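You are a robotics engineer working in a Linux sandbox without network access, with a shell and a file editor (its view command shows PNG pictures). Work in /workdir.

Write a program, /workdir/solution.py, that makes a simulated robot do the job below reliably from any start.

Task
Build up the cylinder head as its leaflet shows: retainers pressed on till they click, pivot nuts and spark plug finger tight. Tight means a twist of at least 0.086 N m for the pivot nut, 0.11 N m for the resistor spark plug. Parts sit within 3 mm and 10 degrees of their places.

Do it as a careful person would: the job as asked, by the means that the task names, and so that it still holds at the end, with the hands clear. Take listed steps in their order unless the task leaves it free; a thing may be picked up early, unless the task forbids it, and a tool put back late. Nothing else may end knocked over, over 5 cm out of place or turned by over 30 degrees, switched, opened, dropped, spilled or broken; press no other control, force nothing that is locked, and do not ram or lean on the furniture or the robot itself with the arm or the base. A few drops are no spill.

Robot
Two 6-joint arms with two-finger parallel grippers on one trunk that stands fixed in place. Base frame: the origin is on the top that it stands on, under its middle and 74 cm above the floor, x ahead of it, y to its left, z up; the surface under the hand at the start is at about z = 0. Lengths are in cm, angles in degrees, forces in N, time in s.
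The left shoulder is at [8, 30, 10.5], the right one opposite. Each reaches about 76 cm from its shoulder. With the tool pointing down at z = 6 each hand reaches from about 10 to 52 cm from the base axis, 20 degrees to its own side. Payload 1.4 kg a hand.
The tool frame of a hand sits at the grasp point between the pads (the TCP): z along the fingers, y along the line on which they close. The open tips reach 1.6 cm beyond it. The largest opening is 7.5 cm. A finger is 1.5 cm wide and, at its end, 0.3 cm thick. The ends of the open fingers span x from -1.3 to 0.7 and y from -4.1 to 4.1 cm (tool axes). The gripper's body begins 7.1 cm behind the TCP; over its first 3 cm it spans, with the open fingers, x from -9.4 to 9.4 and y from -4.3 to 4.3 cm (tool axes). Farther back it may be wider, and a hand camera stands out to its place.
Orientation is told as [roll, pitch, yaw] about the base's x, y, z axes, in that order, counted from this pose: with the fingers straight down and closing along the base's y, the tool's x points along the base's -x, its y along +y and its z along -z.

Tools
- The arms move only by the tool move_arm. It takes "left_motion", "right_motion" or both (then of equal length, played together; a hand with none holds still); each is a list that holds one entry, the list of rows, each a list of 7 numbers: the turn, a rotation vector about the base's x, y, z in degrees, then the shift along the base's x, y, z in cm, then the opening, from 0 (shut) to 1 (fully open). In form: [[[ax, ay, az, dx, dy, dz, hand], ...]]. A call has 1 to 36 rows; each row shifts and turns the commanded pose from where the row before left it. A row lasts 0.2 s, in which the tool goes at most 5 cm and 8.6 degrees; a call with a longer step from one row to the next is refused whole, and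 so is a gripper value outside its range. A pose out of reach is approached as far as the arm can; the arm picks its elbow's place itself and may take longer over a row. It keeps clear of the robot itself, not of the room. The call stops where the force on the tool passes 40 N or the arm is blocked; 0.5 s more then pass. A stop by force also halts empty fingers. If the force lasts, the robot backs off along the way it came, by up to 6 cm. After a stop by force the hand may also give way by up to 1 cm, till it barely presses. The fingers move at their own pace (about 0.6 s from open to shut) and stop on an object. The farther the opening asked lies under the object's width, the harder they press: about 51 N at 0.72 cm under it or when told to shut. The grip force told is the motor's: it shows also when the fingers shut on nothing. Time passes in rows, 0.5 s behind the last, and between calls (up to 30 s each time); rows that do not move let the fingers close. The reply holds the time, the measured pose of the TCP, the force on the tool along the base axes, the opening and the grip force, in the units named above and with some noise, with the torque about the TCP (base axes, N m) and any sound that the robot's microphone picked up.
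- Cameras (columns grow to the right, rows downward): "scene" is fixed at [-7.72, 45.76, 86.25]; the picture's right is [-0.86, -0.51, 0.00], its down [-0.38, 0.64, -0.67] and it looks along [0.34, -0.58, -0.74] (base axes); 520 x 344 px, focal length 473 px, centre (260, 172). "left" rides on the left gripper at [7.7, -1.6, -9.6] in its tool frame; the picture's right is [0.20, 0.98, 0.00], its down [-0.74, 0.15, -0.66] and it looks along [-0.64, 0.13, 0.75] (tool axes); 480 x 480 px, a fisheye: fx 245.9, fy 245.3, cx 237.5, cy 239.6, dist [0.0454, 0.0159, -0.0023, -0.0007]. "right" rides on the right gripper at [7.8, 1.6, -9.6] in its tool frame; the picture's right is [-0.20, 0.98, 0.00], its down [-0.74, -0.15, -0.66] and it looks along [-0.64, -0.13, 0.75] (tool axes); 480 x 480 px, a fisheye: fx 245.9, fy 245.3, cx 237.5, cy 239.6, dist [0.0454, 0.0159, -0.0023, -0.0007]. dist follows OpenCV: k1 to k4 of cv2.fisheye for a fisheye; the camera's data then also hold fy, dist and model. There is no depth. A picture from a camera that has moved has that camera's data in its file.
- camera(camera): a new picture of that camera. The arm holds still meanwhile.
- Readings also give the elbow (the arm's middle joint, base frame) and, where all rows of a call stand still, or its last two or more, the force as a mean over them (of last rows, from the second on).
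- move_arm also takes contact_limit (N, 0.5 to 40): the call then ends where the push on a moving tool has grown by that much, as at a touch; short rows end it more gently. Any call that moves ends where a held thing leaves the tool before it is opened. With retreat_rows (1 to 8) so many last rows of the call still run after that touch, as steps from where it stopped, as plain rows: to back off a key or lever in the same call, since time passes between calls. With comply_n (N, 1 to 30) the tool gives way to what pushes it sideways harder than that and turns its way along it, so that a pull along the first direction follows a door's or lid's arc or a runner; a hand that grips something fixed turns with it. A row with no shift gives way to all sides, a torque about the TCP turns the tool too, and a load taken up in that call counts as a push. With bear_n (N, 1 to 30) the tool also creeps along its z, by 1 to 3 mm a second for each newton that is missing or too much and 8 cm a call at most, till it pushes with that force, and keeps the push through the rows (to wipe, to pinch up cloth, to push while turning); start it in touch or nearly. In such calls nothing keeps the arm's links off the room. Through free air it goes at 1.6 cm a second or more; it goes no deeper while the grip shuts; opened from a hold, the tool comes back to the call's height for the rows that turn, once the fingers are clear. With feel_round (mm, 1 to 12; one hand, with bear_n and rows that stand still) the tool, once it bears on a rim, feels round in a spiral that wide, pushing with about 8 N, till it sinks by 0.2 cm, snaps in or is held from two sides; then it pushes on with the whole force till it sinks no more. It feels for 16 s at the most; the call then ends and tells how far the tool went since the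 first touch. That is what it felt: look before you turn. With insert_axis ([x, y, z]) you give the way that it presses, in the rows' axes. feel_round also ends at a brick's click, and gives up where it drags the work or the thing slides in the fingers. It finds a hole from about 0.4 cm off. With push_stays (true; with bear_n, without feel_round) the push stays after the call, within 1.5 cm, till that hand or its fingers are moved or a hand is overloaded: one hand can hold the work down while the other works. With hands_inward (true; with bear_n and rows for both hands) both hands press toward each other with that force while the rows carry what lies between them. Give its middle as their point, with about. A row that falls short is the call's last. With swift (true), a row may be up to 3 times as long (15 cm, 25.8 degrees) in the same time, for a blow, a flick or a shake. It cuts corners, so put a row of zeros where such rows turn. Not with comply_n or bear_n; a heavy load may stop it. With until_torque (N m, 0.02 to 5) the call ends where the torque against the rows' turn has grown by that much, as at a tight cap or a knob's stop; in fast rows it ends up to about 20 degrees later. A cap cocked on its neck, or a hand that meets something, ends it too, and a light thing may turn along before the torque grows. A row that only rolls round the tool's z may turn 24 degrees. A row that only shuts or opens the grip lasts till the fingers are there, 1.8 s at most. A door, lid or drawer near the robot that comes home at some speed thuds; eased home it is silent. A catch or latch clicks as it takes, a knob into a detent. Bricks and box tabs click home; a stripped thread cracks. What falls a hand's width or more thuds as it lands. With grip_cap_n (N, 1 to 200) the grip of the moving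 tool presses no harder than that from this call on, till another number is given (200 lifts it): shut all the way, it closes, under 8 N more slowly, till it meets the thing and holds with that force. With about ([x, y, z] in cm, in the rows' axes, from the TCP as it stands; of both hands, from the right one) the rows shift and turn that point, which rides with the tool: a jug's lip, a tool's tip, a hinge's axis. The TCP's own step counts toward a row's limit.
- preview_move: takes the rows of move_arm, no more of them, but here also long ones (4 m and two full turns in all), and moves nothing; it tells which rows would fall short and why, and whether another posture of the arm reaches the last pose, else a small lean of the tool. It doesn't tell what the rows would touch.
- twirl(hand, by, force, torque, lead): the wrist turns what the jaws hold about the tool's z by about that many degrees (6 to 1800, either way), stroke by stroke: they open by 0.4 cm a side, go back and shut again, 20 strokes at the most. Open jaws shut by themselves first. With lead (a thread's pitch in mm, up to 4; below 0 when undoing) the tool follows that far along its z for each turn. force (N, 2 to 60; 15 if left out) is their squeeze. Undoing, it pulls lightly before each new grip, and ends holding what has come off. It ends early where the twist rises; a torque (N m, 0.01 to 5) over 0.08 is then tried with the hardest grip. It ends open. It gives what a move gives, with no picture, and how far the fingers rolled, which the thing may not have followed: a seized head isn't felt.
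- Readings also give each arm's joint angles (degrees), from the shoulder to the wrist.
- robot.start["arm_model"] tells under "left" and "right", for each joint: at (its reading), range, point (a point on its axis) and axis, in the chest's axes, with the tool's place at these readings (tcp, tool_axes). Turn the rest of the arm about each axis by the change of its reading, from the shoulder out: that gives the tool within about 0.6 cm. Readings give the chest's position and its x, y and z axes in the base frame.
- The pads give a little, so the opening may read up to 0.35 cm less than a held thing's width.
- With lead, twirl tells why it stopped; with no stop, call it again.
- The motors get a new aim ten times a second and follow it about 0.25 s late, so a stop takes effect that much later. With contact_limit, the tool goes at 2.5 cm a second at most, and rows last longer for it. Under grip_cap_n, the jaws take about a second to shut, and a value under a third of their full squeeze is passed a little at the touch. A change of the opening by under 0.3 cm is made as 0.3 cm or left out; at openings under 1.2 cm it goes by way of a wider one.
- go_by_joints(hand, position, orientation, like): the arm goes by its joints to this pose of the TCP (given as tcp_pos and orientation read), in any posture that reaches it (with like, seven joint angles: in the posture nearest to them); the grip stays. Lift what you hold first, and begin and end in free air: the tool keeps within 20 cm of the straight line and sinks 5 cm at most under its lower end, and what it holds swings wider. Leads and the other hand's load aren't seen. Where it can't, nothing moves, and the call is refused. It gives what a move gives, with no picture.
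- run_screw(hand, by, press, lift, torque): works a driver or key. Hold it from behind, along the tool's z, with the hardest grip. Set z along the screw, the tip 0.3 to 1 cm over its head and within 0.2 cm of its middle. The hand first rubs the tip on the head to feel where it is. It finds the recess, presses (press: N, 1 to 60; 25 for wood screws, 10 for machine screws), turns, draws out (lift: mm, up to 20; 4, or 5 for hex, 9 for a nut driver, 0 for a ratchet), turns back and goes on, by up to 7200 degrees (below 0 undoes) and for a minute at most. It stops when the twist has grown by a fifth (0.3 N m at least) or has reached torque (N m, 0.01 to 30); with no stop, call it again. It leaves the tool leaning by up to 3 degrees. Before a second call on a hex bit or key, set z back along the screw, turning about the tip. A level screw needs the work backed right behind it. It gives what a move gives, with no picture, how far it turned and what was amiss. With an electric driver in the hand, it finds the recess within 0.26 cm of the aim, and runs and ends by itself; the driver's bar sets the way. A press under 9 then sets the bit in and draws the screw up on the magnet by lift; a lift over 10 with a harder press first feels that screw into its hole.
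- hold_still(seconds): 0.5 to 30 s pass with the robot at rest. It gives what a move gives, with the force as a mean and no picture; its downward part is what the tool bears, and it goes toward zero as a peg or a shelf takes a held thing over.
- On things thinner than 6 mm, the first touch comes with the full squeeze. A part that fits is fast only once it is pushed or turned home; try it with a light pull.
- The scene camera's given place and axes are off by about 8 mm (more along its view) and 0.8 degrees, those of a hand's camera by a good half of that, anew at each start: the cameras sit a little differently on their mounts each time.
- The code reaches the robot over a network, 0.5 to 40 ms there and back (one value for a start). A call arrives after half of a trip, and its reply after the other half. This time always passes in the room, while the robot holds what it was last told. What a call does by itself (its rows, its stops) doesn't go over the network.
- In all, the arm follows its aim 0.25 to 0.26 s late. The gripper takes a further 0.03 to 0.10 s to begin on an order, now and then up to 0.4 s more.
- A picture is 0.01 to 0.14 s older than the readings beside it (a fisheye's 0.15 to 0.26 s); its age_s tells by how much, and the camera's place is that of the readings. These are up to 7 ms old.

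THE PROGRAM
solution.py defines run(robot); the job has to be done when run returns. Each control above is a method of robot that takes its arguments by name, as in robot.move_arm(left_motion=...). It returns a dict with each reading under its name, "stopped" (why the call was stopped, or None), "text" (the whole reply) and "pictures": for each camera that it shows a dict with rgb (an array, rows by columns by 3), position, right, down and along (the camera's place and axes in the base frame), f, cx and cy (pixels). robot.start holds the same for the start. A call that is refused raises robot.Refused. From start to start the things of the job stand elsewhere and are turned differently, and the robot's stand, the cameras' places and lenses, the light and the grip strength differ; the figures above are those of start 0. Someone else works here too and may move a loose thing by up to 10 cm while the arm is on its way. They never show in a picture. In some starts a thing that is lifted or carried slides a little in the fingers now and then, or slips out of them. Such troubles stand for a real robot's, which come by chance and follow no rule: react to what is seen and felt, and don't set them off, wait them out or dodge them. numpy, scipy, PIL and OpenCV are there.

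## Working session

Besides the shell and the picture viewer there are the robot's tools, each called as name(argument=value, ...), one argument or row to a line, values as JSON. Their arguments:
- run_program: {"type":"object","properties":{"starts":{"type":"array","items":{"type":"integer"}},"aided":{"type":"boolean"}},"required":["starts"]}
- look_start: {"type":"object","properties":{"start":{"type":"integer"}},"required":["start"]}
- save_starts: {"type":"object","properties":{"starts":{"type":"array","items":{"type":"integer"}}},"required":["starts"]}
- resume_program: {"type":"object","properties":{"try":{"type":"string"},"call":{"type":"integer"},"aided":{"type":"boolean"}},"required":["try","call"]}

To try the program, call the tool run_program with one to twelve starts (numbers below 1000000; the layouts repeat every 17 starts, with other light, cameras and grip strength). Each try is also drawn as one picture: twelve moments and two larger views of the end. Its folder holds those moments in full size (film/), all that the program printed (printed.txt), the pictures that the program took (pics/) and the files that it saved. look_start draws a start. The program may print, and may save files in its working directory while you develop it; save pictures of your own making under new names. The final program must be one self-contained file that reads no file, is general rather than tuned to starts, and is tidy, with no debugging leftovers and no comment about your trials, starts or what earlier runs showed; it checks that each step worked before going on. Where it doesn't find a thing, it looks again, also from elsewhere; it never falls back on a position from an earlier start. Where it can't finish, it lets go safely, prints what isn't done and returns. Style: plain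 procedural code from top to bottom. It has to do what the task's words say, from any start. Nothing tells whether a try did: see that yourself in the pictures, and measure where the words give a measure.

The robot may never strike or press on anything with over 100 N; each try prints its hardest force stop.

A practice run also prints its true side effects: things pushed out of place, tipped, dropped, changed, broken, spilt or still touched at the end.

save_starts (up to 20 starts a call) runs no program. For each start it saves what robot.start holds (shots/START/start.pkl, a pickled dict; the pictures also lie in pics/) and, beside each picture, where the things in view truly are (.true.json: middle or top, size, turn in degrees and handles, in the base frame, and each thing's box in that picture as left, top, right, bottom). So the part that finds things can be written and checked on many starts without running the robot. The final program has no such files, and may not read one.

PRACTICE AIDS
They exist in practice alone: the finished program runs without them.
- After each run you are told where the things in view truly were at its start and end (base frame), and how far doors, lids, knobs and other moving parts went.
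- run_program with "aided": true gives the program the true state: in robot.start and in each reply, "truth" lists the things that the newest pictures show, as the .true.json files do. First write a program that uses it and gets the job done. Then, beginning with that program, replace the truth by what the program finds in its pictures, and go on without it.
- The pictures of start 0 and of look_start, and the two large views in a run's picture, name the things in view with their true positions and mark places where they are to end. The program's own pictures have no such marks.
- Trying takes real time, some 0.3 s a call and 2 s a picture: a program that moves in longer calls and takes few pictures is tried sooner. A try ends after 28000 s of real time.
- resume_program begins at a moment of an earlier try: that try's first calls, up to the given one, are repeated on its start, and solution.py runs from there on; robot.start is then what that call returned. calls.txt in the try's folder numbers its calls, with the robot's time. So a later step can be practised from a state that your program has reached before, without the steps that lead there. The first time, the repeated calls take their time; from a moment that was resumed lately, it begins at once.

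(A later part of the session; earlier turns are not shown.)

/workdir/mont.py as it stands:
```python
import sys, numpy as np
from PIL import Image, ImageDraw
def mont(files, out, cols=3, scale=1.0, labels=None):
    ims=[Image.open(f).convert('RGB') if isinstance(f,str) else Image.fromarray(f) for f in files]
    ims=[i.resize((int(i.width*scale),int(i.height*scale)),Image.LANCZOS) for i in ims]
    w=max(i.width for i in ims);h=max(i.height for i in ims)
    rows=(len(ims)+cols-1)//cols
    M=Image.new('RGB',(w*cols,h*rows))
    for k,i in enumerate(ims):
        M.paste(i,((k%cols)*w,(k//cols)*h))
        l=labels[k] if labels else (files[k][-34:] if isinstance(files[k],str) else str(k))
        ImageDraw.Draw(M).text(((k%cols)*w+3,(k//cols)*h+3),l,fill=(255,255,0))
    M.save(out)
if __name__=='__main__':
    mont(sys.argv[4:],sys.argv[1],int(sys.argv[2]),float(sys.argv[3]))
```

View /workdir/v/a.png

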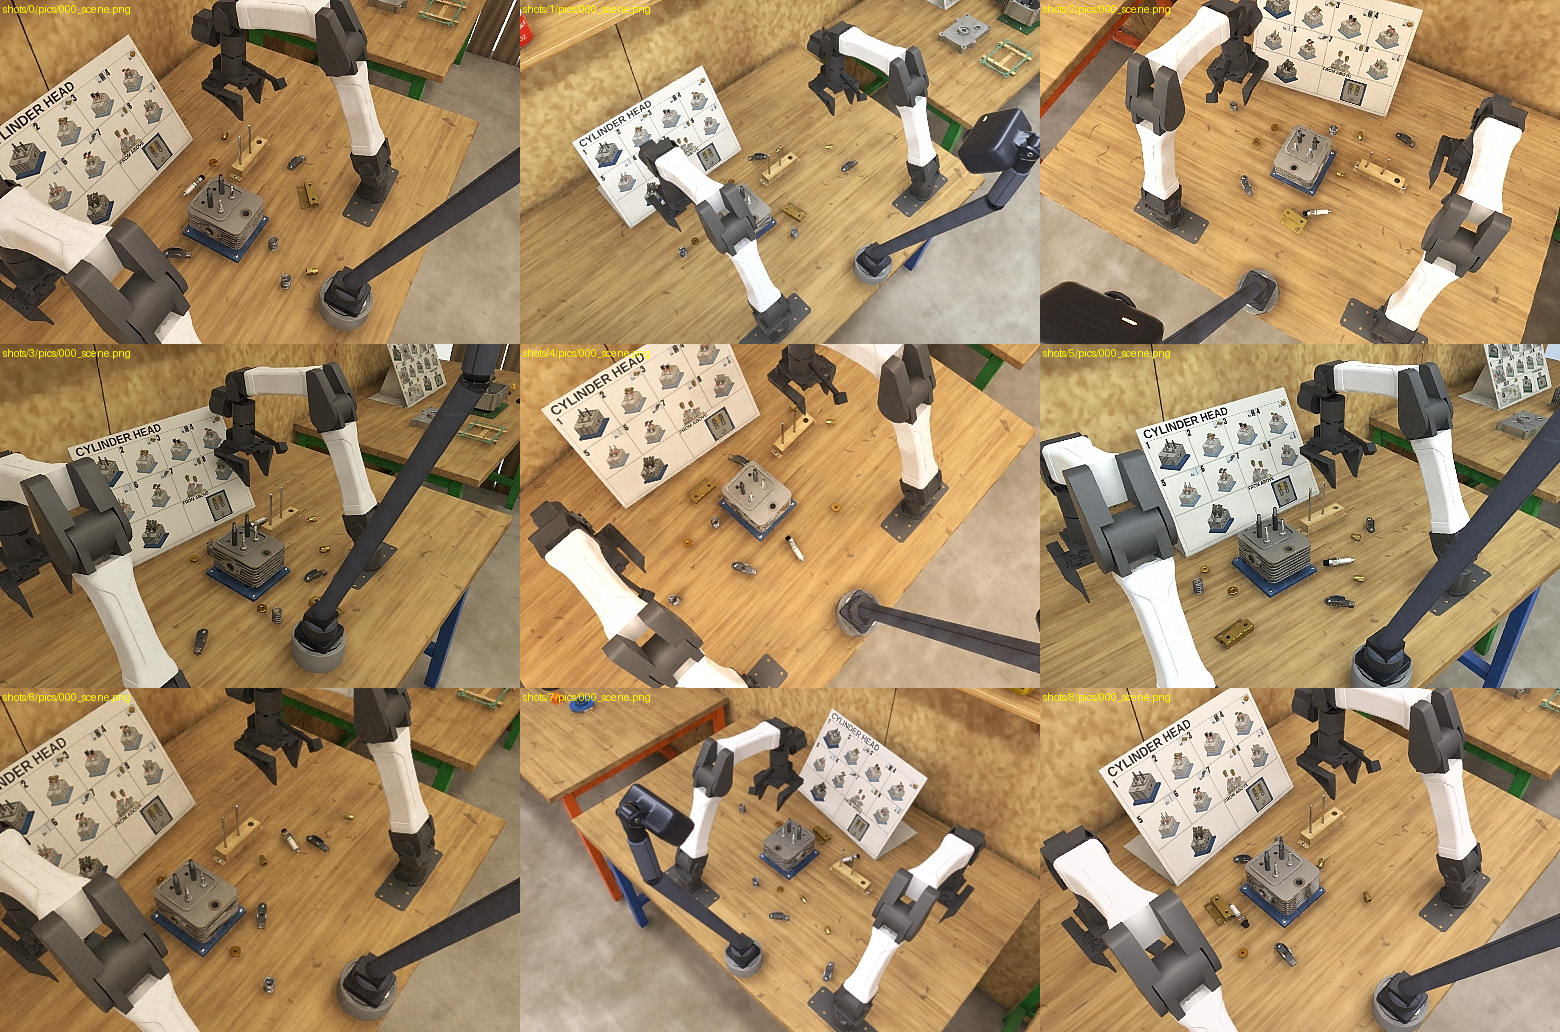

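View /workdir/v/b.png

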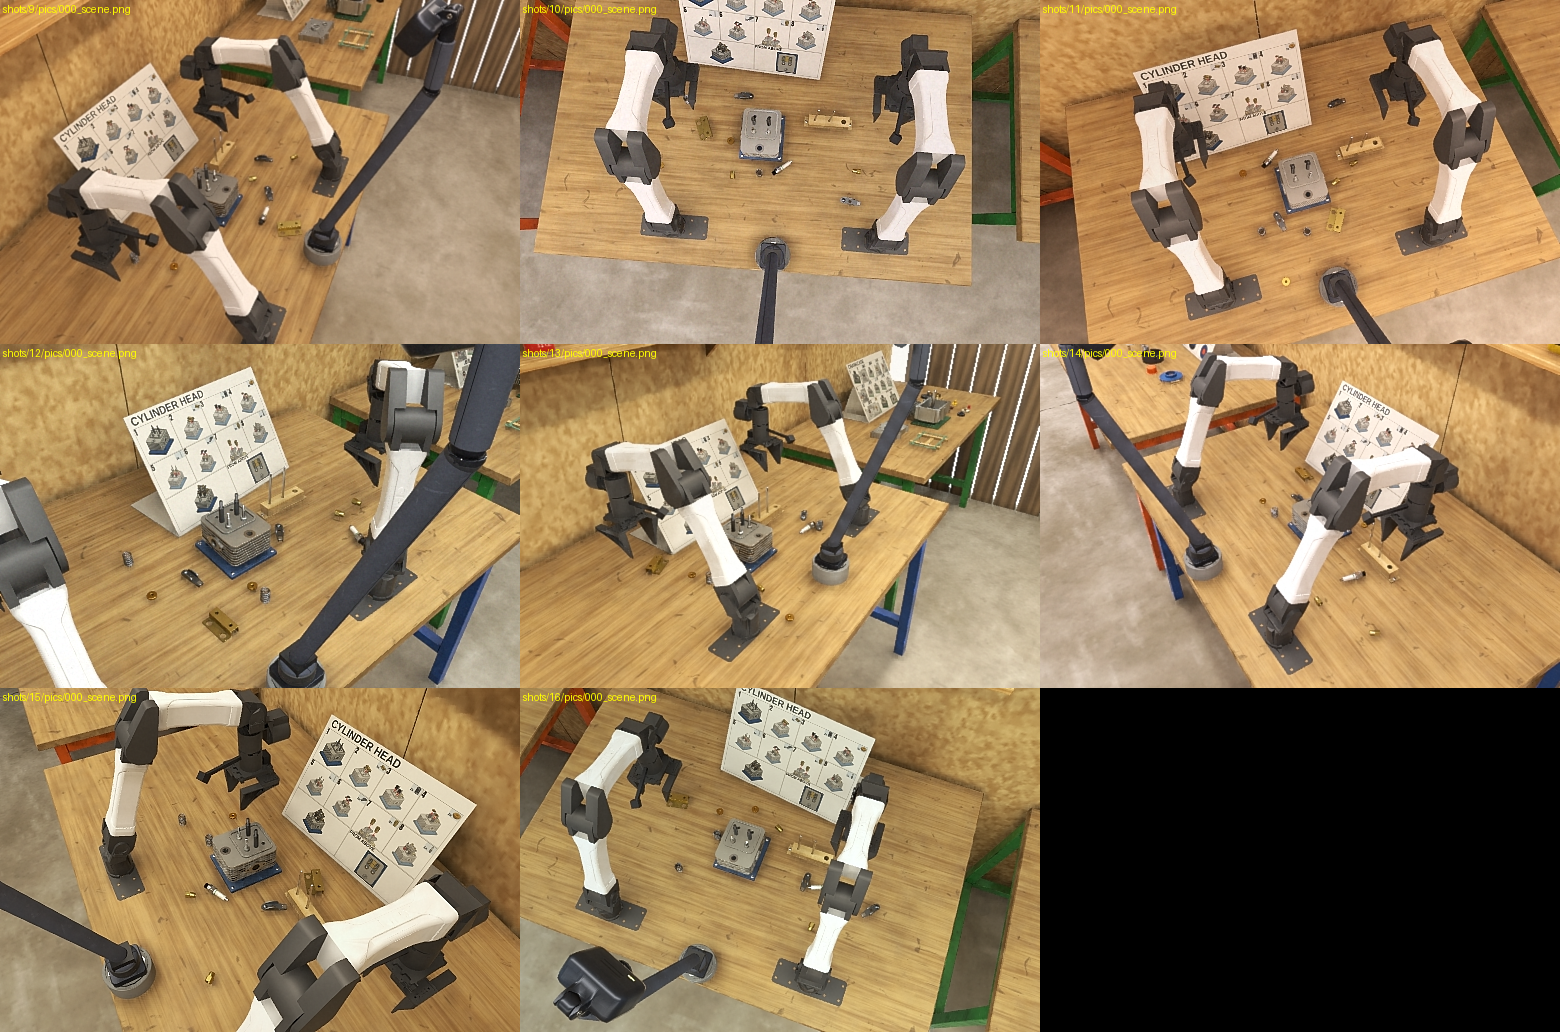

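```bash
cd /workdir; cat > solution.py <<'E'
import numpy as np, time, os, sys, pickle
from scipy.spatial.transform import Rotation as Rot
R0=np.diag([-1.,1,-1])
def ori(o): return Rot.from_euler('xyz',o,degrees=True).as_matrix()
def run(robot):
    print(os.getcwd(), os.listdir('.'), [a for a in dir(robot) if not a.startswith('_')])
    r=robot.start
    print(r.keys())
    print(r.get('truth'))
    cmd={h:[np.array(r[h+'_tcp_pos']),ori(r[h+'_orientation'])] for h in ('left','right')}
    def go(h,p,o,g=1):
        p=np.array(p,float);R=ori(o)
        d=p-cmd[h][0]; a=Rot.from_matrix(R@cmd[h][1].T).as_rotvec(degrees=True)
        n=int(max(1,np.ceil(np.linalg.norm(d)/3),np.ceil(np.linalg.norm(a)/7)))
        t=time.time()
        r=robot.move_arm(**{h+'_motion':[[list(a/n)+list(d/n)+[g]]*n]})
        cmd[h]=[p,R]
        print(p,o,time.time()-t,r['text'],list(r['pictures']))
        return r
    go('right',[39,-29,26],[0,0,0])
    go('right',[42,-1,26],[0,-40,0])
    r=robot.camera(camera='right'); print(r['text'], r.keys())
    go('right',[52,8,24],[0,-40,0]); robot.camera(camera='right')
    go('right',[52,-2,24],[0,-40,0]); robot.camera(camera='right')
    go('right',[52,-12,24],[0,-40,0]); robot.camera(camera='right')
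    go('right',[50,-12,16],[0,-40,0]); robot.camera(camera='right')
    go('right',[50,-2,17],[0,-40,0]); robot.camera(camera='right')
    go('right',[50,8,17],[0,-40,0]); robot.camera(camera='right')
    go('right',[40,0,24],[0,0,0])
    go('right',[36,-3,17],[0,0,0]); robot.camera(camera='right')
    go('right',[30,-3,17],[0,0,0]); robot.camera(camera='right')
    go('right',[26,-3,17],[0,0,0]); robot.camera(camera='right')
E
```

```text
(no output)
```

run_program(
  starts=[0],
  aided=true,
)

```text
start 0: the program ran to its end; ended at 16 s after 22 calls; force stops 2, the hardest at 41 N; side effects: ch rod0 is still touched; picture: runs/003_start0/film.png
truly, at the start (base frame, cm): push rod guide middle [18.5, -20.9, 0.8], turned 128.0 degrees; valve spring middle [11.9, 1.8, 1.5], turned 93.0 degrees; push rod middle [36.1, -19.7, 6.1], turned -90.0 degrees; rocker arm middle [34.9, 7.4, 0.9], turned -61.0 degrees; valve spring middle [18.5, -4.7, 1.5], turned -126.0 degrees; push rod middle [36.1, -24.1, 6.1], turned -90.0 degrees; rocker arm middle [25.6, -28.9, 0.9], turned -12.0 degrees; spring retainer middle [43.2, -18.2, 0.5], turned 29.0 degrees; pivot nut middle [8.5, -3.3, 0.8], turned 129.0 degrees; spring retainer middle [37.0, 14.4, 0.5], turned -1.0 degrees; pivot nut middle [45.9, -27.5, 0.8], turned 19.0 degrees; resistor spark plug middle [42.7, -9.3, 0.9], turned -6.0 degrees; cylinder head leaflet middle [61.7, -1.3, 13.3], turned -89.0 degrees
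truly, at the end (base frame, cm): push rod guide middle [18.5, -20.9, 0.8], turned 128.0 degrees; valve spring middle [11.9, 1.8, 1.5], turned 93.0 degrees; push rod middle [35.7, -19.7, 6.1], turned -83.0 degrees; rocker arm middle [34.9, 7.4, 0.9], turned -61.0 degrees; valve spring middle [18.5, -4.7, 1.5], turned -126.0 degrees; push rod middle [36.1, -24.1, 6.1], turned -90.0 degrees; rocker arm middle [25.6, -28.9, 0.9], turned -12.0 degrees; spring retainer middle [43.2, -18.2, 0.5], turned 29.0 degrees; pivot nut middle [8.5, -3.3, 0.8], turned 129.0 degrees; spring retainer middle [37.0, 14.4, 0.5], turned -1.0 degrees; pivot nut middle [45.9, -27.5, 0.8], turned 19.0 degrees; resistor spark plug middle [42.9, -9.4, 0.9], turned -38.0 degrees; cylinder head leaflet middle [61.7, -1.3, 13.3], turned -89.0 degrees
 0.5]
left_wrist_torque: [-0.02, 0.02, 0.0]
left_grip_width: 7.51
left_grasp_force: 0.1
left_joint angles: [0.6, 25.3, 0.0, 74.6, 80.8, 89.6, 0.7]
left_elbow: [19.29, 29.9, 34.4]
right_tcp_pos: [36.5, -20.68, 3.65]
right_orientation: [-21.7, 5.6, 23.0]
right_force: [4.7, 6.8, 6.1]
right_wrist_torque: [-0.25, 0.5, -0.03]
right_grip_width: 7.48
right_grasp_force: 0.1
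right_joint angles: [27.3, 28.6, 0.0, 93.0, 65.7, 111.2, 4.6]
right_elbow: [19.0, -23.28, 33.7]
right joints allow a turn about the tool's z of: [110.0, -130.0]
chest position: [-0.0, 0.01, 10.5]
chest axes: [[1.0, 0.0, 0.0001], [0.0, 1.0, -0.0001], [-0.0001, 0.0001, 1.0]]
stops so far: 1, the hardest at 41 N []
[30. -3. 17.] [0, 0, 0] 0.8534128665924072 time_s: 14.5
left_tcp_pos: [39.75, 29.48, 12.08]
left_orientation: [-0.4, 0.7, 0.1]
left_force: [0.5, 0.5, 0.2]
left_wrist_torque: [-0.02, 0.0, -0.02]
left_grip_width: 7.51
left_grasp_force: 0.0
left_joint angles: [0.6, 25.3, 0.0, 74.6, 80.8, 89.6, 0.7]
left_elbow: [19.29, 29.9, 34.4]
right_tcp_pos: [37.46, -19.55, 3.44]
right_orientation: [-23.4, -8.4, 25.0]
right_force: [21.4, 0.8, 5.5]
right_wrist_torque: [0.03, 1.59, 0.06]
right_grip_width: 7.51
right_grasp_force: 0.2
right_joint angles: [29.5, 19.2, 0.0, 105.2, 49.1, 114.0, 4.9]
right_elbow: [15.3, -24.7, 35.4]
right joints allow a turn about the tool's z of: [110.0, -130.0]
chest position: [-0.0, 0.01, 10.5]
chest axes: [[1.0, 0.0, 0.0], [0.0, 1.0, 0.0], [0.0, 0.0, 1.0]]
stops so far: 1, the hardest at 41 N []
[26. -3. 17.] [0, 0, 0] 1.0574970245361328 time_s: 15.7
left_tcp_pos: [39.74, 29.46, 12.07]
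left_orientation: [-0.4, 0.7, 0.1]
left_force: [-0.1, -0.4, -0.1]
left_wrist_torque: [-0.03, 0.0, -0.05]
left_grip_width: 7.51
left_grasp_force: 0.1
left_joint angles: [0.6, 25.3, 0.0, 74.6, 80.8, 89.6, 0.7]
left_elbow: [19.29, 29.9, 34.4]
right_tcp_pos: [39.83, -18.39, 4.0]
right_orientation: [-25.6, -20.5, 27.4]
right_force: [-0.7, -0.5, -0.7]
right_wrist_torque: [-0.02, -0.06, -0.02]
right_grip_width: 7.51
right_grasp_force: 0.1
right_joint angles: [30.6, 14.3, 0.0, 111.5, 35.2, 116.7, 3.3]
right_elbow: [13.3, -25.7, 36.09]
right joints allow a turn about the tool's z of: [120.0, -130.0]
chest position: [-0.01, 0.01, 10.5]
chest axes: [[1.0, -0.0001, 0.0], [0.0001, 1.0, 0.0], [0.0, 0.0, 1.0]]
stops so far: 2, the hardest at 41 N
stopped in row 2 (right hand): the force on the tool passed its limit at 40 N (the readings are from after the stop); the commanded pose is now the measured one []
```

```bash
cd /workdir; ls -R runs/003_start0; cat runs/003_start0/calls.txt | cut -c1-250; grep -v '^left\|^chest' runs/003_start0/printed.txt | cut -c1-600 | head -150
```

```text
runs/003_start0:
calls.txt
film
film.png
pics
printed.txt
solution.py

runs/003_start0/film:
00_0s.png
01_0s.png
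02_6s.png
03_6s.png
04_6s.png
05_6s.png
06_11s.png
07_11s.png
08_11s.png
09_11s.png
10_16s.png
11_16s.png

runs/003_start0/pics:
000_left.json
000_left.png
000_right.json
000_right.png
000_scene.json
000_scene.png
003_right.json
003_right.png
005_right.json
005_right.png
008_right.json
008_right.png
010_right.json
010_right.png
012_right.json
012_right.png
014_right.json
014_right.png
017_right.json
017_right.png
020_right.json
020_right.png
022_right.json
022_right.png
024_right.json
024_right.png
1 0.8 s move_arm
2 3.2 s move_arm
3 3.2 s camera
4 4.6 s move_arm
5 4.6 s camera
6 5.9 s move_arm
7 5.9 s camera
8 7.2 s move_arm
9 7.2 s camera
10 8.3 s move_arm
11 8.3 s camera
12 9.6 s move_arm
13 9.7 s camera
14 11.0 s move_arm
15 11.0 s camera
16 12.5 s move_arm
17 13.6 s move_arm
18 13.6 s camera
19 14.5 s move_arm
20 14.5 s camera
21 15.7 s move_arm
22 15.7 s camera
/workdir/runs/003_start0 ['.link', 'solution.py', 'printed.txt', 'pics'] ['Refused', 'start']
dict_keys(['stopped', 'text', 'time_s', 'left_tcp_pos', 'left_orientation', 'left_force', 'left_wrist_torque', 'left_grip_width', 'left_grasp_force', 'left_joint angles', 'left_elbow', 'right_tcp_pos', 'right_orientation', 'right_force', 'right_wrist_torque', 'right_grip_width', 'right_grasp_force', 'right_joint angles', 'right_elbow', 'chest position', 'chest axes', 'truth', 'pictures', 'arm_model'])
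[{'name': 'push rod guide', 'centre': [18.5, -20.9, 0.8], 'size': [6.6, 4.0, 1.6], 'yaw': 128.0, 'tilt': 0, 'foot_top_z': [0.0, 1.7]}, {'name': 'valve spring', 'centre': [11.9, 1.8, 1.5], 'size': [2.1, 2.1, 3.0], 'yaw': 93.0, 'tilt': 0, 'foot_top_z': [0.0, 3.0]}, {'name': 'push rod', 'centre': [36.1, -19.7, 6.1], 'size': [0.6, 0.6, 11.5], 'yaw': -90.0, 'tilt': 2, 'foot_top_z': [0.4, 11.9]}, {'name': 'rocker arm', 'centre': [34.9, 7.4, 0.9], 'size': [1.9, 6.2, 1.7], 'yaw': -61.0, 'tilt': 0, 'foot_top_z': [0.0, 1.7]}, {'name': 'valve spring', 'centre': [18.5, -4.7, 1.5], 'size': [2.1, 2.1, 3.0],
[ 39. -29.  26.] [0, 0, 0] 0.4879763126373291 time_s: 0.8
right_tcp_pos: [39.32, -29.38, 14.28]
right_orientation: [0.6, 2.2, 0.1]
right_force: [-1.8, 0.3, -1.7]
right_wrist_torque: [0.05, -0.05, 0.04]
right_grip_width: 7.51
right_grasp_force: 0.1
right_joint angles: [0.7, 26.4, 0.0, 68.4, 87.4, 89.4, 0.6]
right_elbow: [19.69, -29.81, 34.19]
right hand out of reach, approached as far as the arm can: row 1 (row 1: joint 4 at its end (1 is at the shoulder); short by 0.5 cm and 0.0 degrees)
right joints allow a turn about the tool's z of: [120.0, -120.0]
[42. -1. 26.] [0, -40, 0] 1.3100666999816895 time_s: 3.2
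right_tcp_pos: [41.92, -1.61, 14.36]
right_orientation: [0.2, -37.5, 0.4]
right_force: [-1.8, -2.0, -0.6]
right_wrist_torque: [0.01, 0.06, 0.03]
right_grip_width: 7.51
right_grasp_force: 0.0
right_joint angles: [44.0, 22.1, 0.0, 77.8, 51.0, 114.6, 37.0]
right_elbow: [14.6, -21.71, 35.0]
right joints allow a turn about the tool's z of: [80.0, -160.0]
taken dict_keys(['stopped', 'text', 'taken', 'truth', 'pictures'])
[52.  8. 24.] [0, -40, 0] 0.7145743370056152 time_s: 4.6
right_tcp_pos: [49.65, 5.53, 12.49]
right_orientation: [0.5, -37.7, -0.1]
right_force: [-0.9, -0.4, 0.4]
right_wrist_torque: [0.03, -0.02, 0.01]
right_grip_width: 7.51
right_grasp_force: 0.0
right_joint angles: [43.8, 60.8, 0.0, 16.2, 73.6, 114.7, 37.1]
right_elbow: [24.11, -12.69, 23.4]
right hand out of reach, approached as far as the arm can: row 4 (row 4: the arm can't take that pose from this posture; short by 0.6 cm and 0.0 degrees)
right joints allow a turn about the tool's z of: [0.0, 0.0]
[52. -2. 24.] [0, -40, 0] 0.702434778213501 time_s: 5.9
right_tcp_pos: [49.64, -4.66, 11.52]
right_orientation: [-0.7, -37.2, 0.1]
right_force: [3.6, 3.3, 0.7]
right_wrist_torque: [0.02, -0.02, -0.06]
right_grip_width: 7.51
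right_grasp_force: 0.0
right_joint angles: [34.5, 31.9, 0.0, 70.1, 46.4, 110.6, 28.8]
right_elbow: [19.09, -21.0, 32.9]
right joints allow a turn about the tool's z of: [90.0, -150.0]
[ 52. -12.  24.] [0, -40, 0] 0.717522382736206 time_s: 7.2
right_tcp_pos: [49.86, -14.74, 12.58]
right_orientation: [0.0, -37.6, -0.4]
right_force: [3.1, 1.8, 0.8]
right_wrist_torque: [-0.03, 0.01, -0.06]
right_grip_width: 7.51
right_grasp_force: 0.0
right_joint angles: [22.4, 19.3, 0.0, 86.7, 38.6, 103.7, 18.4]
right_elbow: [15.9, -25.9, 35.41]
right joints allow a turn about the tool's z of: [100.0, -140.0]
[ 50. -12.  16.] [0, -40, 0] 0.5974173545837402 time_s: 8.3
right_tcp_pos: [48.03, -14.9, 4.86]
right_orientation: [0.3, -38.3, -0.1]
right_force: [1.1, 0.6, 0.6]
right_wrist_torque: [-0.02, 0.01, 0.0]
right_grip_width: 7.51
right_grasp_force: 0.1
right_joint angles: [23.1, 18.4, 0.0, 106.1, 19.4, 103.9, 18.6]
right_elbow: [15.5, -25.88, 35.6]
right joints allow a turn about the tool's z of: [100.0, -140.0]
[50. -2. 17.] [0, -40, 0] 0.8664424419403076 time_s: 9.6
right_tcp_pos: [47.36, -12.57, 4.97]
right_orientation: [-18.9, -30.9, 13.5]
right_force: [0.9, -20.5, 0.2]
right_wrist_torque: [0.74, 0.39, 2.49]
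right_grip_width: 7.51
right_grasp_force: 0.1
right_joint angles: [31.1, 28.2, 0.0, 90.0, 37.6, 117.1, 16.9]
right_elbow: [18.4, -22.5, 33.8]
right joints allow a turn about the tool's z of: [90.0, -150.0]
[50.  8. 17.] [0, -40, 0] 0.7813441753387451 time_s: 11.0
right_tcp_pos: [46.67, -13.09, 4.8]
right_orientation: [-37.5, -15.4, 26.8]
right_force: [2.6, 2.7, -0.1]
right_wrist_torque: [-0.08, 0.02, 0.03]
right_grip_width: 7.51
right_grasp_force: 0.0
right_joint angles: [35.5, 40.9, 0.0, 73.1, 57.4, 129.3, 10.9]
right_elbow: [21.68, -18.82, 30.5]
right joints allow a turn about the tool's z of: [100.0, -130.0]
stops so far: 1, the hardest at 41 N
stopped in row 4 (right hand): the force on the tool passed its limit at 41 N (the readings are from after the stop); the commanded pose is now the measured one []
[40.  0. 24.] [0, 0, 0] 1.0342276096343994 time_s: 12.5
right_tcp_pos: [39.09, -19.0, 8.95]
right_orientation: [-22.6, 10.4, 22.1]
right_force: [-1.7, 0.3, -1.7]
right_wrist_torque: [0.02, -0.06, -0.02]
right_grip_width: 7.51
right_grasp_force: 0.1
right_joint angles: [27.8, 38.7, 0.0, 66.4, 87.5, 111.5, 6.0]
right_elbow: [22.41, -21.4, 31.1]
right hand out of reach, approached as far as the arm can: row 5 (row 5: joint 4 at its end (1 is at the shoulder); short by 0.8 cm and 2.0 degrees)
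right joints allow a turn about the tool's z of: [110.0, -130.0]
stops so far: 1, the hardest at 41 N []
[36. -3. 17.] [0, 0, 0] 0.7747664451599121 time_s: 13.6
right_tcp_pos: [36.5, -20.68, 3.65]
right_orientation: [-21.7, 5.6, 23.0]
right_force: [4.7, 6.8, 6.1]
right_wrist_torque: [-0.25, 0.5, -0.03]
right_grip_width: 7.48
right_grasp_force: 0.1
right_joint angles: [27.3, 28.6, 0.0, 93.0, 65.7, 111.2, 4.6]
right_elbow: [19.0, -23.28, 33.7]
right joints allow a turn about the tool's z of: [110.0, -130.0]
stops so far: 1, the hardest at 41 N []
[30. -3. 17.] [0, 0, 0] 0.8534128665924072 time_s: 14.5
right_tcp_pos: [37.46, -19.55, 3.44]
right_orientation: [-23.4, -8.4, 25.0]
right_force: [21.4, 0.8, 5.5]
right_wrist_torque: [0.03, 1.59, 0.06]
right_grip_width: 7.51
right_grasp_force: 0.2
right_joint angles: [29.5, 19.2, 0.0, 105.2, 49.1, 114.0, 4.9]
right_elbow: [15.3, -24.7, 35.4]
right joints allow a turn about the tool's z of: [110.0, -130.0]
stops so far: 1, the hardest at 41 N []
[26. -3. 17.] [0, 0, 0] 1.0574970245361328 time_s: 15.7
right_tcp_pos: [39.83, -18.39, 4.0]
right_orientation: [-25.6, -20.5, 27.4]
right_force: [-0.7, -0.5, -0.7]
right_wrist_torque: [-0.02, -0.06, -0.02]
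right_grip_width: 7.51
right_grasp_force: 0.1
right_joint angles: [30.6, 14.3, 0.0, 111.5, 35.2, 116.7, 3.3]
right_elbow: [13.3, -25.7, 36.09]
right joints allow a turn about the tool's z of: [120.0, -130.0]
stops so far: 2, the hardest at 41 N
stopped in row 2 (right hand): the force on the tool passed its limit at 40 N (the readings are from after the stop); the commanded pose is now the measured one []
```

View /workdir/runs/003_start0/film.png

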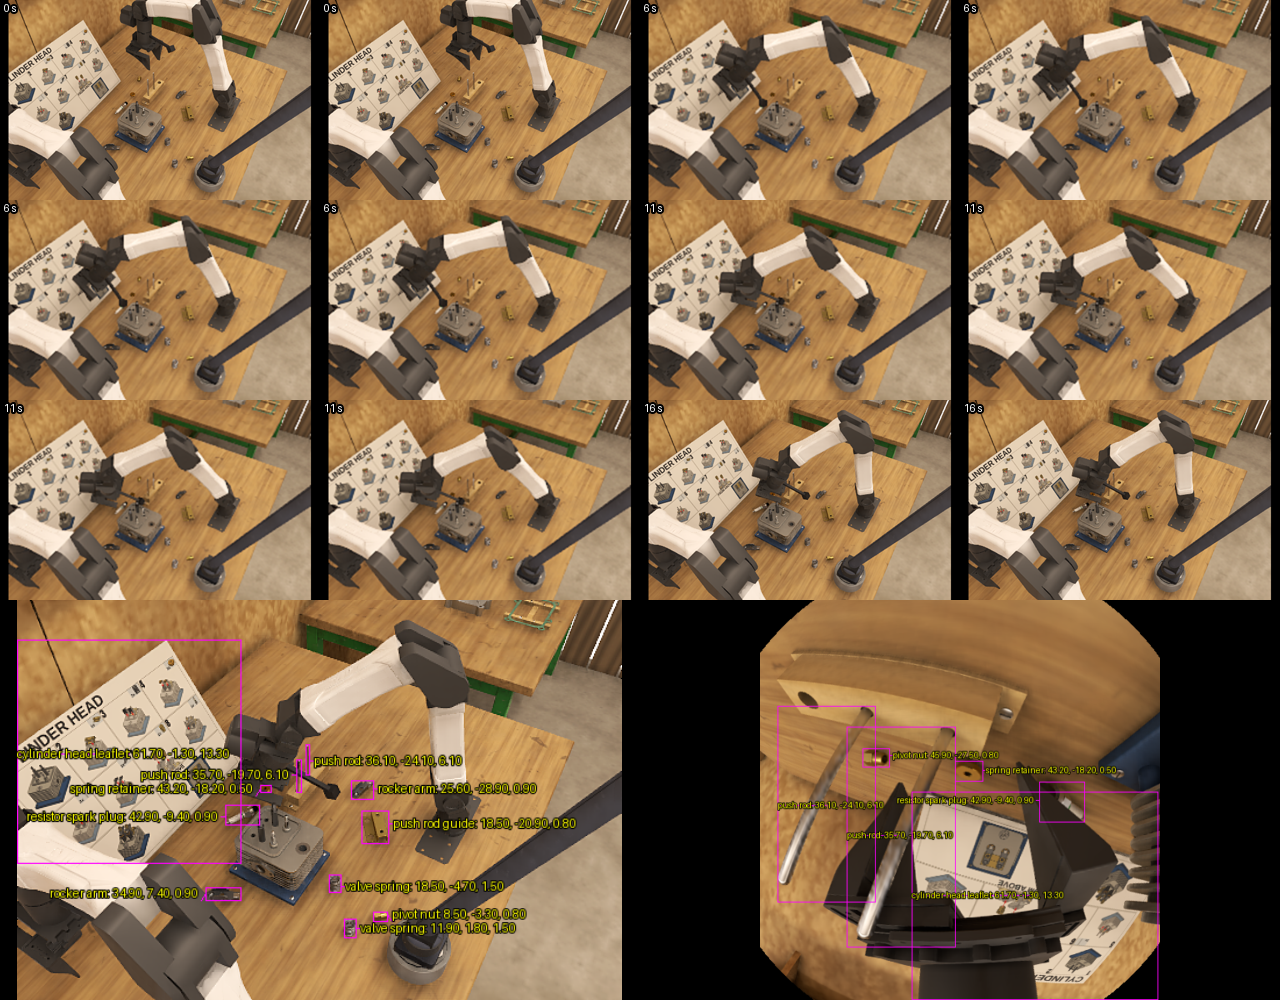

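```bash
cd /workdir; python3 - <<'E'
from PIL import Image
from mont import mont
import numpy as np
mont([np.array(Image.open(f'runs/003_start0/pics/{n}_right.png').convert('RGB').rotate(180)) for n in ['003','005','008','010']],'v/a.png',2,1.7)
E
cat > kin.py <<'E'
import numpy as np, pickle
from scipy.spatial.transform import Rotation as Rot
from scipy.optimize import least_squares
d=pickle.load(open('/workdir/shots/0/start.pkl','rb'))
AM=d['arm_model']
def fk(h,q):
    m=AM[h]; R=np.eye(3); t=np.zeros(3)
    for i in range(7):
        a=np.array(m['axis'][i])
        if not a.any(): continue
        Ri=Rot.from_rotvec(a/np.linalg.norm(a)*np.radians(q[i]-m['at'][i])).as_matrix(); p=np.array(m['point'][i])
        t=t+R@(p-Ri@p); R=R@Ri
    return R@np.array(m['tcp'])+t+[0,0,10.5], R@np.array(m['tool_axes']).T
R0=np.diag([-1.,1,-1])
def ik(h,p,R,q0=None):
    m=AM[h]; idx=[0,1,3,4,5,6]
    lo=np.array(m['range'])[idx,0];hi=np.array(m['range'])[idx,1]
    q0=np.array(m['at'] if q0 is None else q0,float)
    def f(x):
        q=np.zeros(7);q[idx]=x
        a,B=fk(h,q)
        return np.r_[a-p,Rot.from_matrix(B@R.T).as_rotvec(degrees=True)*.3]
    s=least_squares(f,np.clip(q0[idx],lo+.1,hi-.1),bounds=(lo,hi))
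    q=np.zeros(7);q[idx]=s.x
    return q,np.linalg.norm(s.fun)
if __name__=='__main__':
    print(fk('right',[44.0, 22.1, 0.0, 77.8, 51.0, 114.6, 37.0]))
    for pit in (0,-10,-20,-30):
      print('pitch',pit)
      for r in range(10,66,4):
        ok=[z for z in np.arange(0,34,1.) if ik('right',[6+r,-30,z],Rot.from_euler('y',pit,degrees=True).as_matrix()@R0)[1]<.02]
        print(r,(min(ok),max(ok)) if ok else None)
E
python3 kin.py
```

```text
(array([41.88035264, -1.62037027, 14.31081787]), array([[-0.79432088, -0.00985367,  0.60735811],
       [-0.00641787,  0.99990194,  0.00781431],
       [-0.6073912 ,  0.00229621, -0.7943951 ]]))
pitch 0
10 (np.float64(0.0), np.float64(15.0))
14 (np.float64(0.0), np.float64(16.0))
18 (np.float64(0.0), np.float64(17.0))
22 (np.float64(0.0), np.float64(18.0))
26 (np.float64(0.0), np.float64(17.0))
30 (np.float64(0.0), np.float64(16.0))
34 (np.float64(0.0), np.float64(15.0))
38 (np.float64(0.0), np.float64(12.0))
42 (np.float64(0.0), np.float64(9.0))
46 (np.float64(0.0), np.float64(3.0))
50 None
54 None
58 None
62 None
pitch -10
10 (np.float64(0.0), np.float64(16.0))
14 (np.float64(0.0), np.float64(19.0))
18 (np.float64(0.0), np.float64(20.0))
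22 (np.float64(0.0), np.float64(21.0))
26 (np.float64(0.0), np.float64(21.0))
30 (np.float64(0.0), np.float64(21.0))
34 (np.float64(0.0), np.float64(20.0))
38 (np.float64(0.0), np.float64(18.0))
42 (np.float64(0.0), np.float64(15.0))
46 (np.float64(0.0), np.float64(11.0))
50 (np.float64(0.0), np.float64(4.0))
54 None
58 None
62 None
pitch -20
10 (np.float64(0.0), np.float64(19.0))
14 (np.float64(0.0), np.float64(22.0))
18 (np.float64(0.0), np.float64(24.0))
22 (np.float64(0.0), np.float64(25.0))
26 (np.float64(0.0), np.float64(26.0))
30 (np.float64(0.0), np.float64(26.0))
34 (np.float64(0.0), np.float64(25.0))
38 (np.float64(0.0), np.float64(23.0))
42 (np.float64(0.0), np.float64(21.0))
46 (np.float64(0.0), np.float64(18.0))
50 (np.float64(0.0), np.float64(13.0))
54 (np.float64(0.0), np.float64(5.0))
58 None
62 None
pitch -30
10 (np.float64(0.0), np.float64(22.0))
14 (np.float64(0.0), np.float64(26.0))
18 (np.float64(0.0), np.float64(28.0))
22 (np.float64(0.0), np.float64(29.0))
26 (np.float64(0.0), np.float64(30.0))
30 (np.float64(0.0), np.float64(30.0))
34 (np.float64(0.0), np.float64(30.0))
38 (np.float64(0.0), np.float64(29.0))
42 (np.float64(0.0), np.float64(27.0))
46 (np.float64(0.0), np.float64(24.0))
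50 (np.float64(0.0), np.float64(20.0))
54 (np.float64(0.0), np.float64(14.0))
58 (np.float64(0.0), np.float64(7.0))
62 None
```

View /workdir/v/a.png

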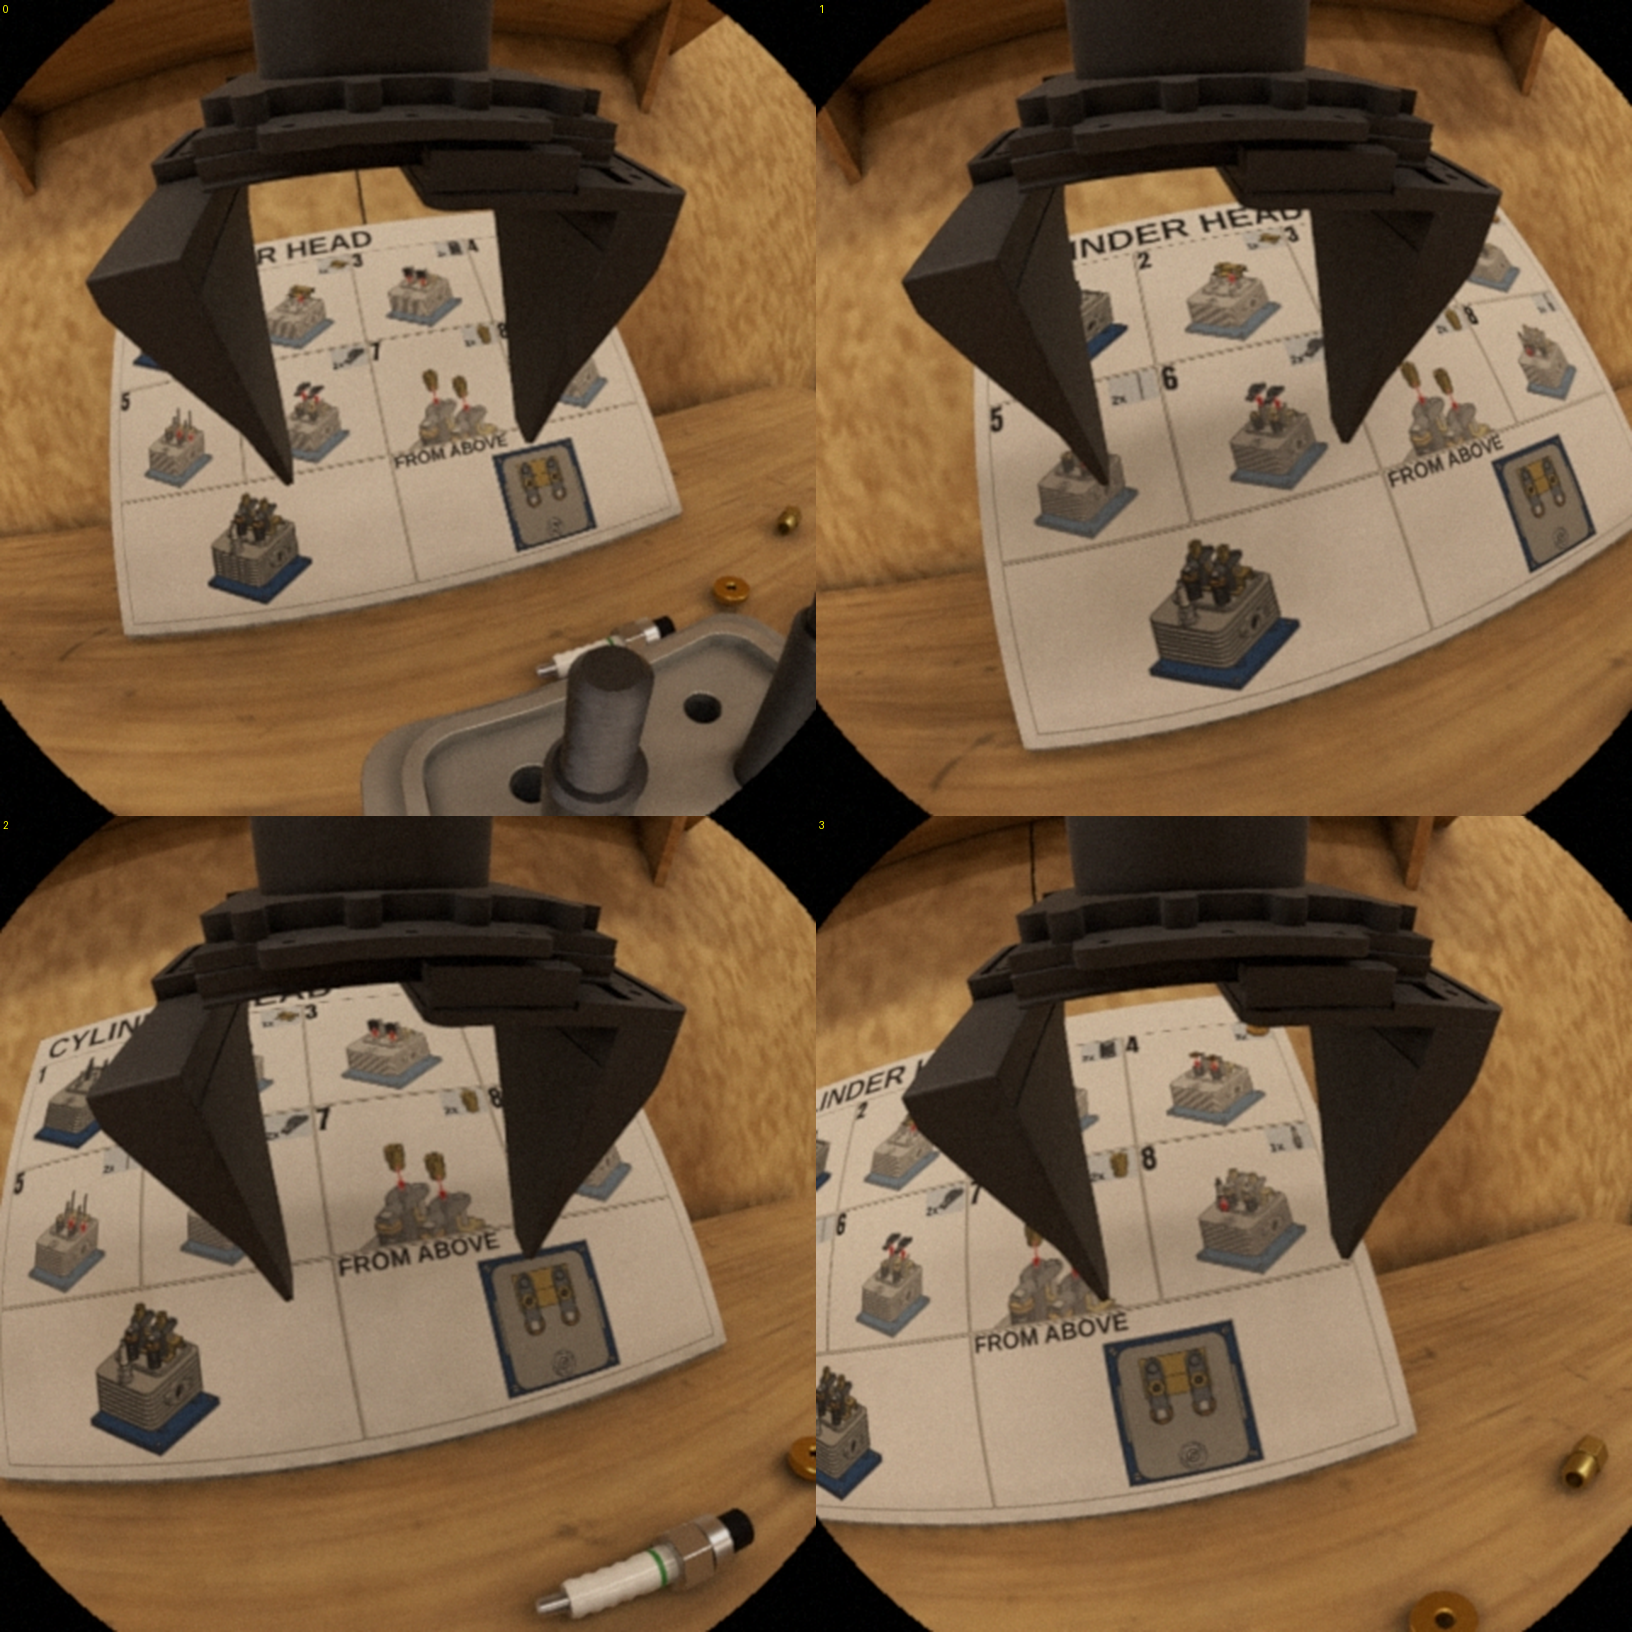

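```bash
cd /workdir
cat > dev.py <<'E'
import numpy as np, pickle, time
from scipy.spatial.transform import Rotation as Rot
R0=np.diag([-1.,1,-1])
def rx(a): return Rot.from_euler('x',a,degrees=True).as_matrix()
def ry(a): return Rot.from_euler('y',a,degrees=True).as_matrix()
def rz(a): return Rot.from_euler('z',a,degrees=True).as_matrix()
def ori(o): return Rot.from_euler('xyz',o,degrees=True).as_matrix()@R0
def down(yaw,tilt=0): return rz(yaw)@ry(-tilt)@R0
def rv(R): return Rot.from_matrix(R).as_rotvec(degrees=True)
def vr(v): return Rot.from_rotvec(v,degrees=True).as_matrix()
IDX=[0,1,3,4,5,6]
def make_arm(m,chest=(0,0,10.5)):
    P=np.array(m['point'])[IDX]+chest; A=np.array(m['axis'])[IDX]; A/=np.linalg.norm(A,axis=1)[:,None]
    U,_,V=np.linalg.svd(np.array(m['tool_axes']).T); R=U@V
    s=np.linalg.lstsq(np.c_[A[4],-A[5]],P[5]-P[4],rcond=None)[0]; W=P[4]+s[0]*A[4]
    a=dict(base=P[0,:2],off=R.T@(np.array(m['tcp'])+chest-W),range=np.array(m['range'])[IDX])
    psi=np.arctan2(-A[1,0],A[1,1]); e=np.array([np.cos(psi),np.sin(psi)])
    pts=np.array([[(p[:2]-a['base'])@e,p[2]] for p in (P[1],P[2],P[3],W)])
    a['S']=pts[0]; a['L']=np.linalg.norm(np.diff(pts,axis=0),axis=1)
    a['sign']=np.array([np.sign(A[0,2]),1,1,1,np.sign(A[4,0]),np.sign(A[5]@R[:,2])]); a['zero']=np.zeros(6)
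    a['zero']=np.array(m['at'])[IDX]-ik(a,np.array(m['tcp'])+chest,R)
    return a
def ik(a,p,R):
    W=p-R@a['off']; d=W[:2]-a['base']; psi=np.arctan2(d[1],d[0]); c,s=np.cos(psi),np.sin(psi)
    Q=np.array([[c,s,0],[-s,c,0],[0,0,1]])@R
    t3=np.arctan2(Q[0,2],Q[2,2])%(2*np.pi); phi=np.arcsin(np.clip(Q[1,2],-1,1))
    n=np.array([np.cos(t3),0,-np.sin(t3)]); roll=np.arctan2(-n@Q[:,1],n@Q[:,0])
    v=np.array([np.hypot(*d),W[2]])-a['L'][2]*np.array([np.sin(t3),np.cos(t3)])-a['S']; D=np.hypot(*v); l1,l2=a['L'][:2]
    ce=(D*D-l1*l1-l2*l2)/(2*l1*l2)
    if abs(ce)>1: return np.full(6,np.nan)
    e=np.arccos(ce); t1=np.arctan2(v[0],v[1])-np.arctan2(l2*np.sin(e),l1+l2*np.cos(e))
    return a['zero']+a['sign']*np.degrees([psi,t1,e,t3-t1-e,phi,roll])
def fk(a,q):
    psi,t1,e,w,phi,roll=np.radians((np.asarray(q)-a['zero'])*a['sign']); t=np.cumsum([t1,e,w])
    r=a['S'][0]+a['L']@np.sin(t); z=a['S'][1]+a['L']@np.cos(t)
    R=Rot.from_euler('ZYXZ',[psi,t[2],-phi,roll]).as_matrix() if 0 else (Rot.from_euler('ZY',[psi,t[2]])*Rot.from_euler('XZ',[-phi,roll])).as_matrix()
    return np.r_[a['base']+r*np.array([np.cos(psi),np.sin(psi)]),z]+R@a['off'],R
def margin(a,q):
    m=np.min(np.minimum(q-a['range'][:,0],a['range'][:,1]-q))
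    return -99 if np.isnan(m) else m
class Bot:
    def __init__(s,robot,arms=None):
        s.robot=robot; s.r=robot.start; s.log=[]
        am=s.r.get('arm_model') or pickle.load(open('/workdir/shots/0/start.pkl','rb'))['arm_model']
        s.arm={h:make_arm(am[h]) for h in ('left','right')}
        s.cmd={h:s.pose(h) for h in s.arm}; s.grip={h:1. for h in s.arm}; s.pics=[]
    def pose(s,h): return np.array(s.r[h+'_tcp_pos']),ori(s.r[h+'_orientation'])
    def q(s,h): return ik(s.arm[h],*s.pose(h))
    def path(s,h,poses,g=None,**kw):
        if g is not None: s.grip[h]=g
        rows=[];p,R=s.cmd[h]
        for p2,R2 in poses:
            rows.append([*map(float,rv(R2@R.T)),*map(float,p2-p),float(s.grip[h])]); p,R=p2,R2
        for i in range(0,len(rows),36):
            s.r=s.robot.move_arm(**{h+'_motion':[rows[i:i+36]]},**kw)
            s.cmd[h]=poses[min(i+35,len(rows)-1)]
            t=s.r['text']
            odd=[l for l in t.split('\n') if not l.startswith(('left_','right_','chest','time_s','left joints','right joints','stops so'))]
            if odd: print('   !',odd)
            if 'now the measured' in t or 'out of reach' in t: s.cmd[h]=s.pose(h)
            s.log.append((h,s.cmd[h],{k:v for k,v in s.r.items() if k!='pictures'}))
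            if s.r['stopped']: break
        return s.r
    def go(s,h,p,R=None,g=None,step=3,**kw):
        p0,Q=s.cmd[h]; p=np.array(p,float); R=Q if R is None else R
        a=rv(R@Q.T); n=int(max(1,np.ceil(np.linalg.norm(p-p0)/step),np.ceil(np.linalg.norm(a)/7)))
        poses=[(p0+(p-p0)*k/n,vr(a*k/n)@Q) for k in range(1,n+1)]
        m=min(margin(s.arm[h],ik(s.arm[h],*x)) for x in poses)
        if m<.5: print('UNREACH',h,p,m); return None
        return s.path(h,poses,g,**kw)
    def goj(s,h,p,R,g=None):
        a=s.arm[h]; q0=ik(a,*s.cmd[h]); q1=ik(a,np.array(p,float),R)
        if margin(a,q1)<.5: print('UNREACH',h,p,q1.round()); return None
        for n in range(1,200):
            P=[fk(a,q0+(q1-q0)*k/n) for k in range(n+1)]
            if all(np.linalg.norm(u[0]-v[0])<4 and np.linalg.norm(rv(u[1]@v[1].T))<8 for u,v in zip(P,P[1:])): break
        return s.path(h,P[1:],g)
    def wait(s,h,n=1,g=None): return s.path(h,[s.cmd[h]]*n,g)
    def pic(s,c,tag=''):
        x=s.robot.camera(camera=c); p=x['pictures'][c]
        s.pics.append(dict(p,cam=c,tag=tag,r={k:v for k,v in s.r.items() if k!='pictures'},truth=x.get('truth'),cmd=dict(s.cmd))); return p
    def save(s): pickle.dump(dict(pics=s.pics,log=s.log),open('data.pkl','wb'))
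E
python3 - <<'E'
from dev import *
import kin
for h in ('left','right'):
    a=make_arm(kin.AM[h]); print(a)
    for k in range(3):
        q=np.array([20,30,0,70,40,110,30])+np.random.randn(7)*15; q[2]=0
        p,R=kin.fk(h,q); print(np.round(ik(a,p,R)-q[IDX],2), np.round(fk(a,q[IDX])[0]-p,2), np.round(rv(fk(a,q[IDX])[1]@R.T),2))
E
```

```text
{'base': array([ 6., 30.]), 'off': array([4.39555244e+00, 4.11713001e-04, 1.66266451e+01]), 'range': array([[-148.,  173.],
       [ -88.,  118.],
       [   2.,  175.],
       [ -88.,   88.],
       [   2.,  178.],
       [-118.,  118.]]), 'S': array([ 2.000099, 10.5     ]), 'L': array([26.40551074, 25.22638872,  7.40116808]), 'sign': array([-1.,  1.,  1.,  1.,  1., -1.]), 'zero': array([ 5.67136135e-03,  2.31517284e-02,  1.37295031e+01, -1.37501278e+01,
        8.99958858e+01, -7.36879877e-04])}
[-0.  0. -0.  0.  0. -0.] [-0. -0. -0.] [ 0. -0.  0.]
[ 0.   -0.    0.02 -0.01  0.    0.  ] [-0.  0.  0.] [0. 0. 0.]
[ 0.  0. -0. -0.  0.  0.] [-0.  0.  0.] [-0.  0. -0.]
{'base': array([  6., -30.]), 'off': array([4.40282446e+00, 4.84667449e-03, 1.66296221e+01]), 'range': array([[-148.,  173.],
       [ -88.,  118.],
       [   2.,  175.],
       [ -88.,   88.],
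       [   2.,  178.],
       [-118.,  118.]]), 'S': array([ 2.00009639, 10.5       ]), 'L': array([26.40416218, 25.22235638,  7.40360828]), 'sign': array([ 1.,  1.,  1.,  1., -1.,  1.]), 'zero': array([ 1.79707187e-03, -8.35897805e-03,  1.37803967e+01, -1.37638314e+01,
        8.99974588e+01,  2.26728557e-03])}
[ 0.   -0.    0.01 -0.01 -0.    0.  ] [ 0. -0.  0.] [-0.  0. -0.]
[ 0.   -0.02  0.03 -0.02 -0.    0.01] [ 0. -0.  0.] [-0.01  0.   -0.  ]
[ 0.   -0.01  0.01 -0.01 -0.    0.  ] [ 0. -0.  0.] [-0.  0. -0.]
```

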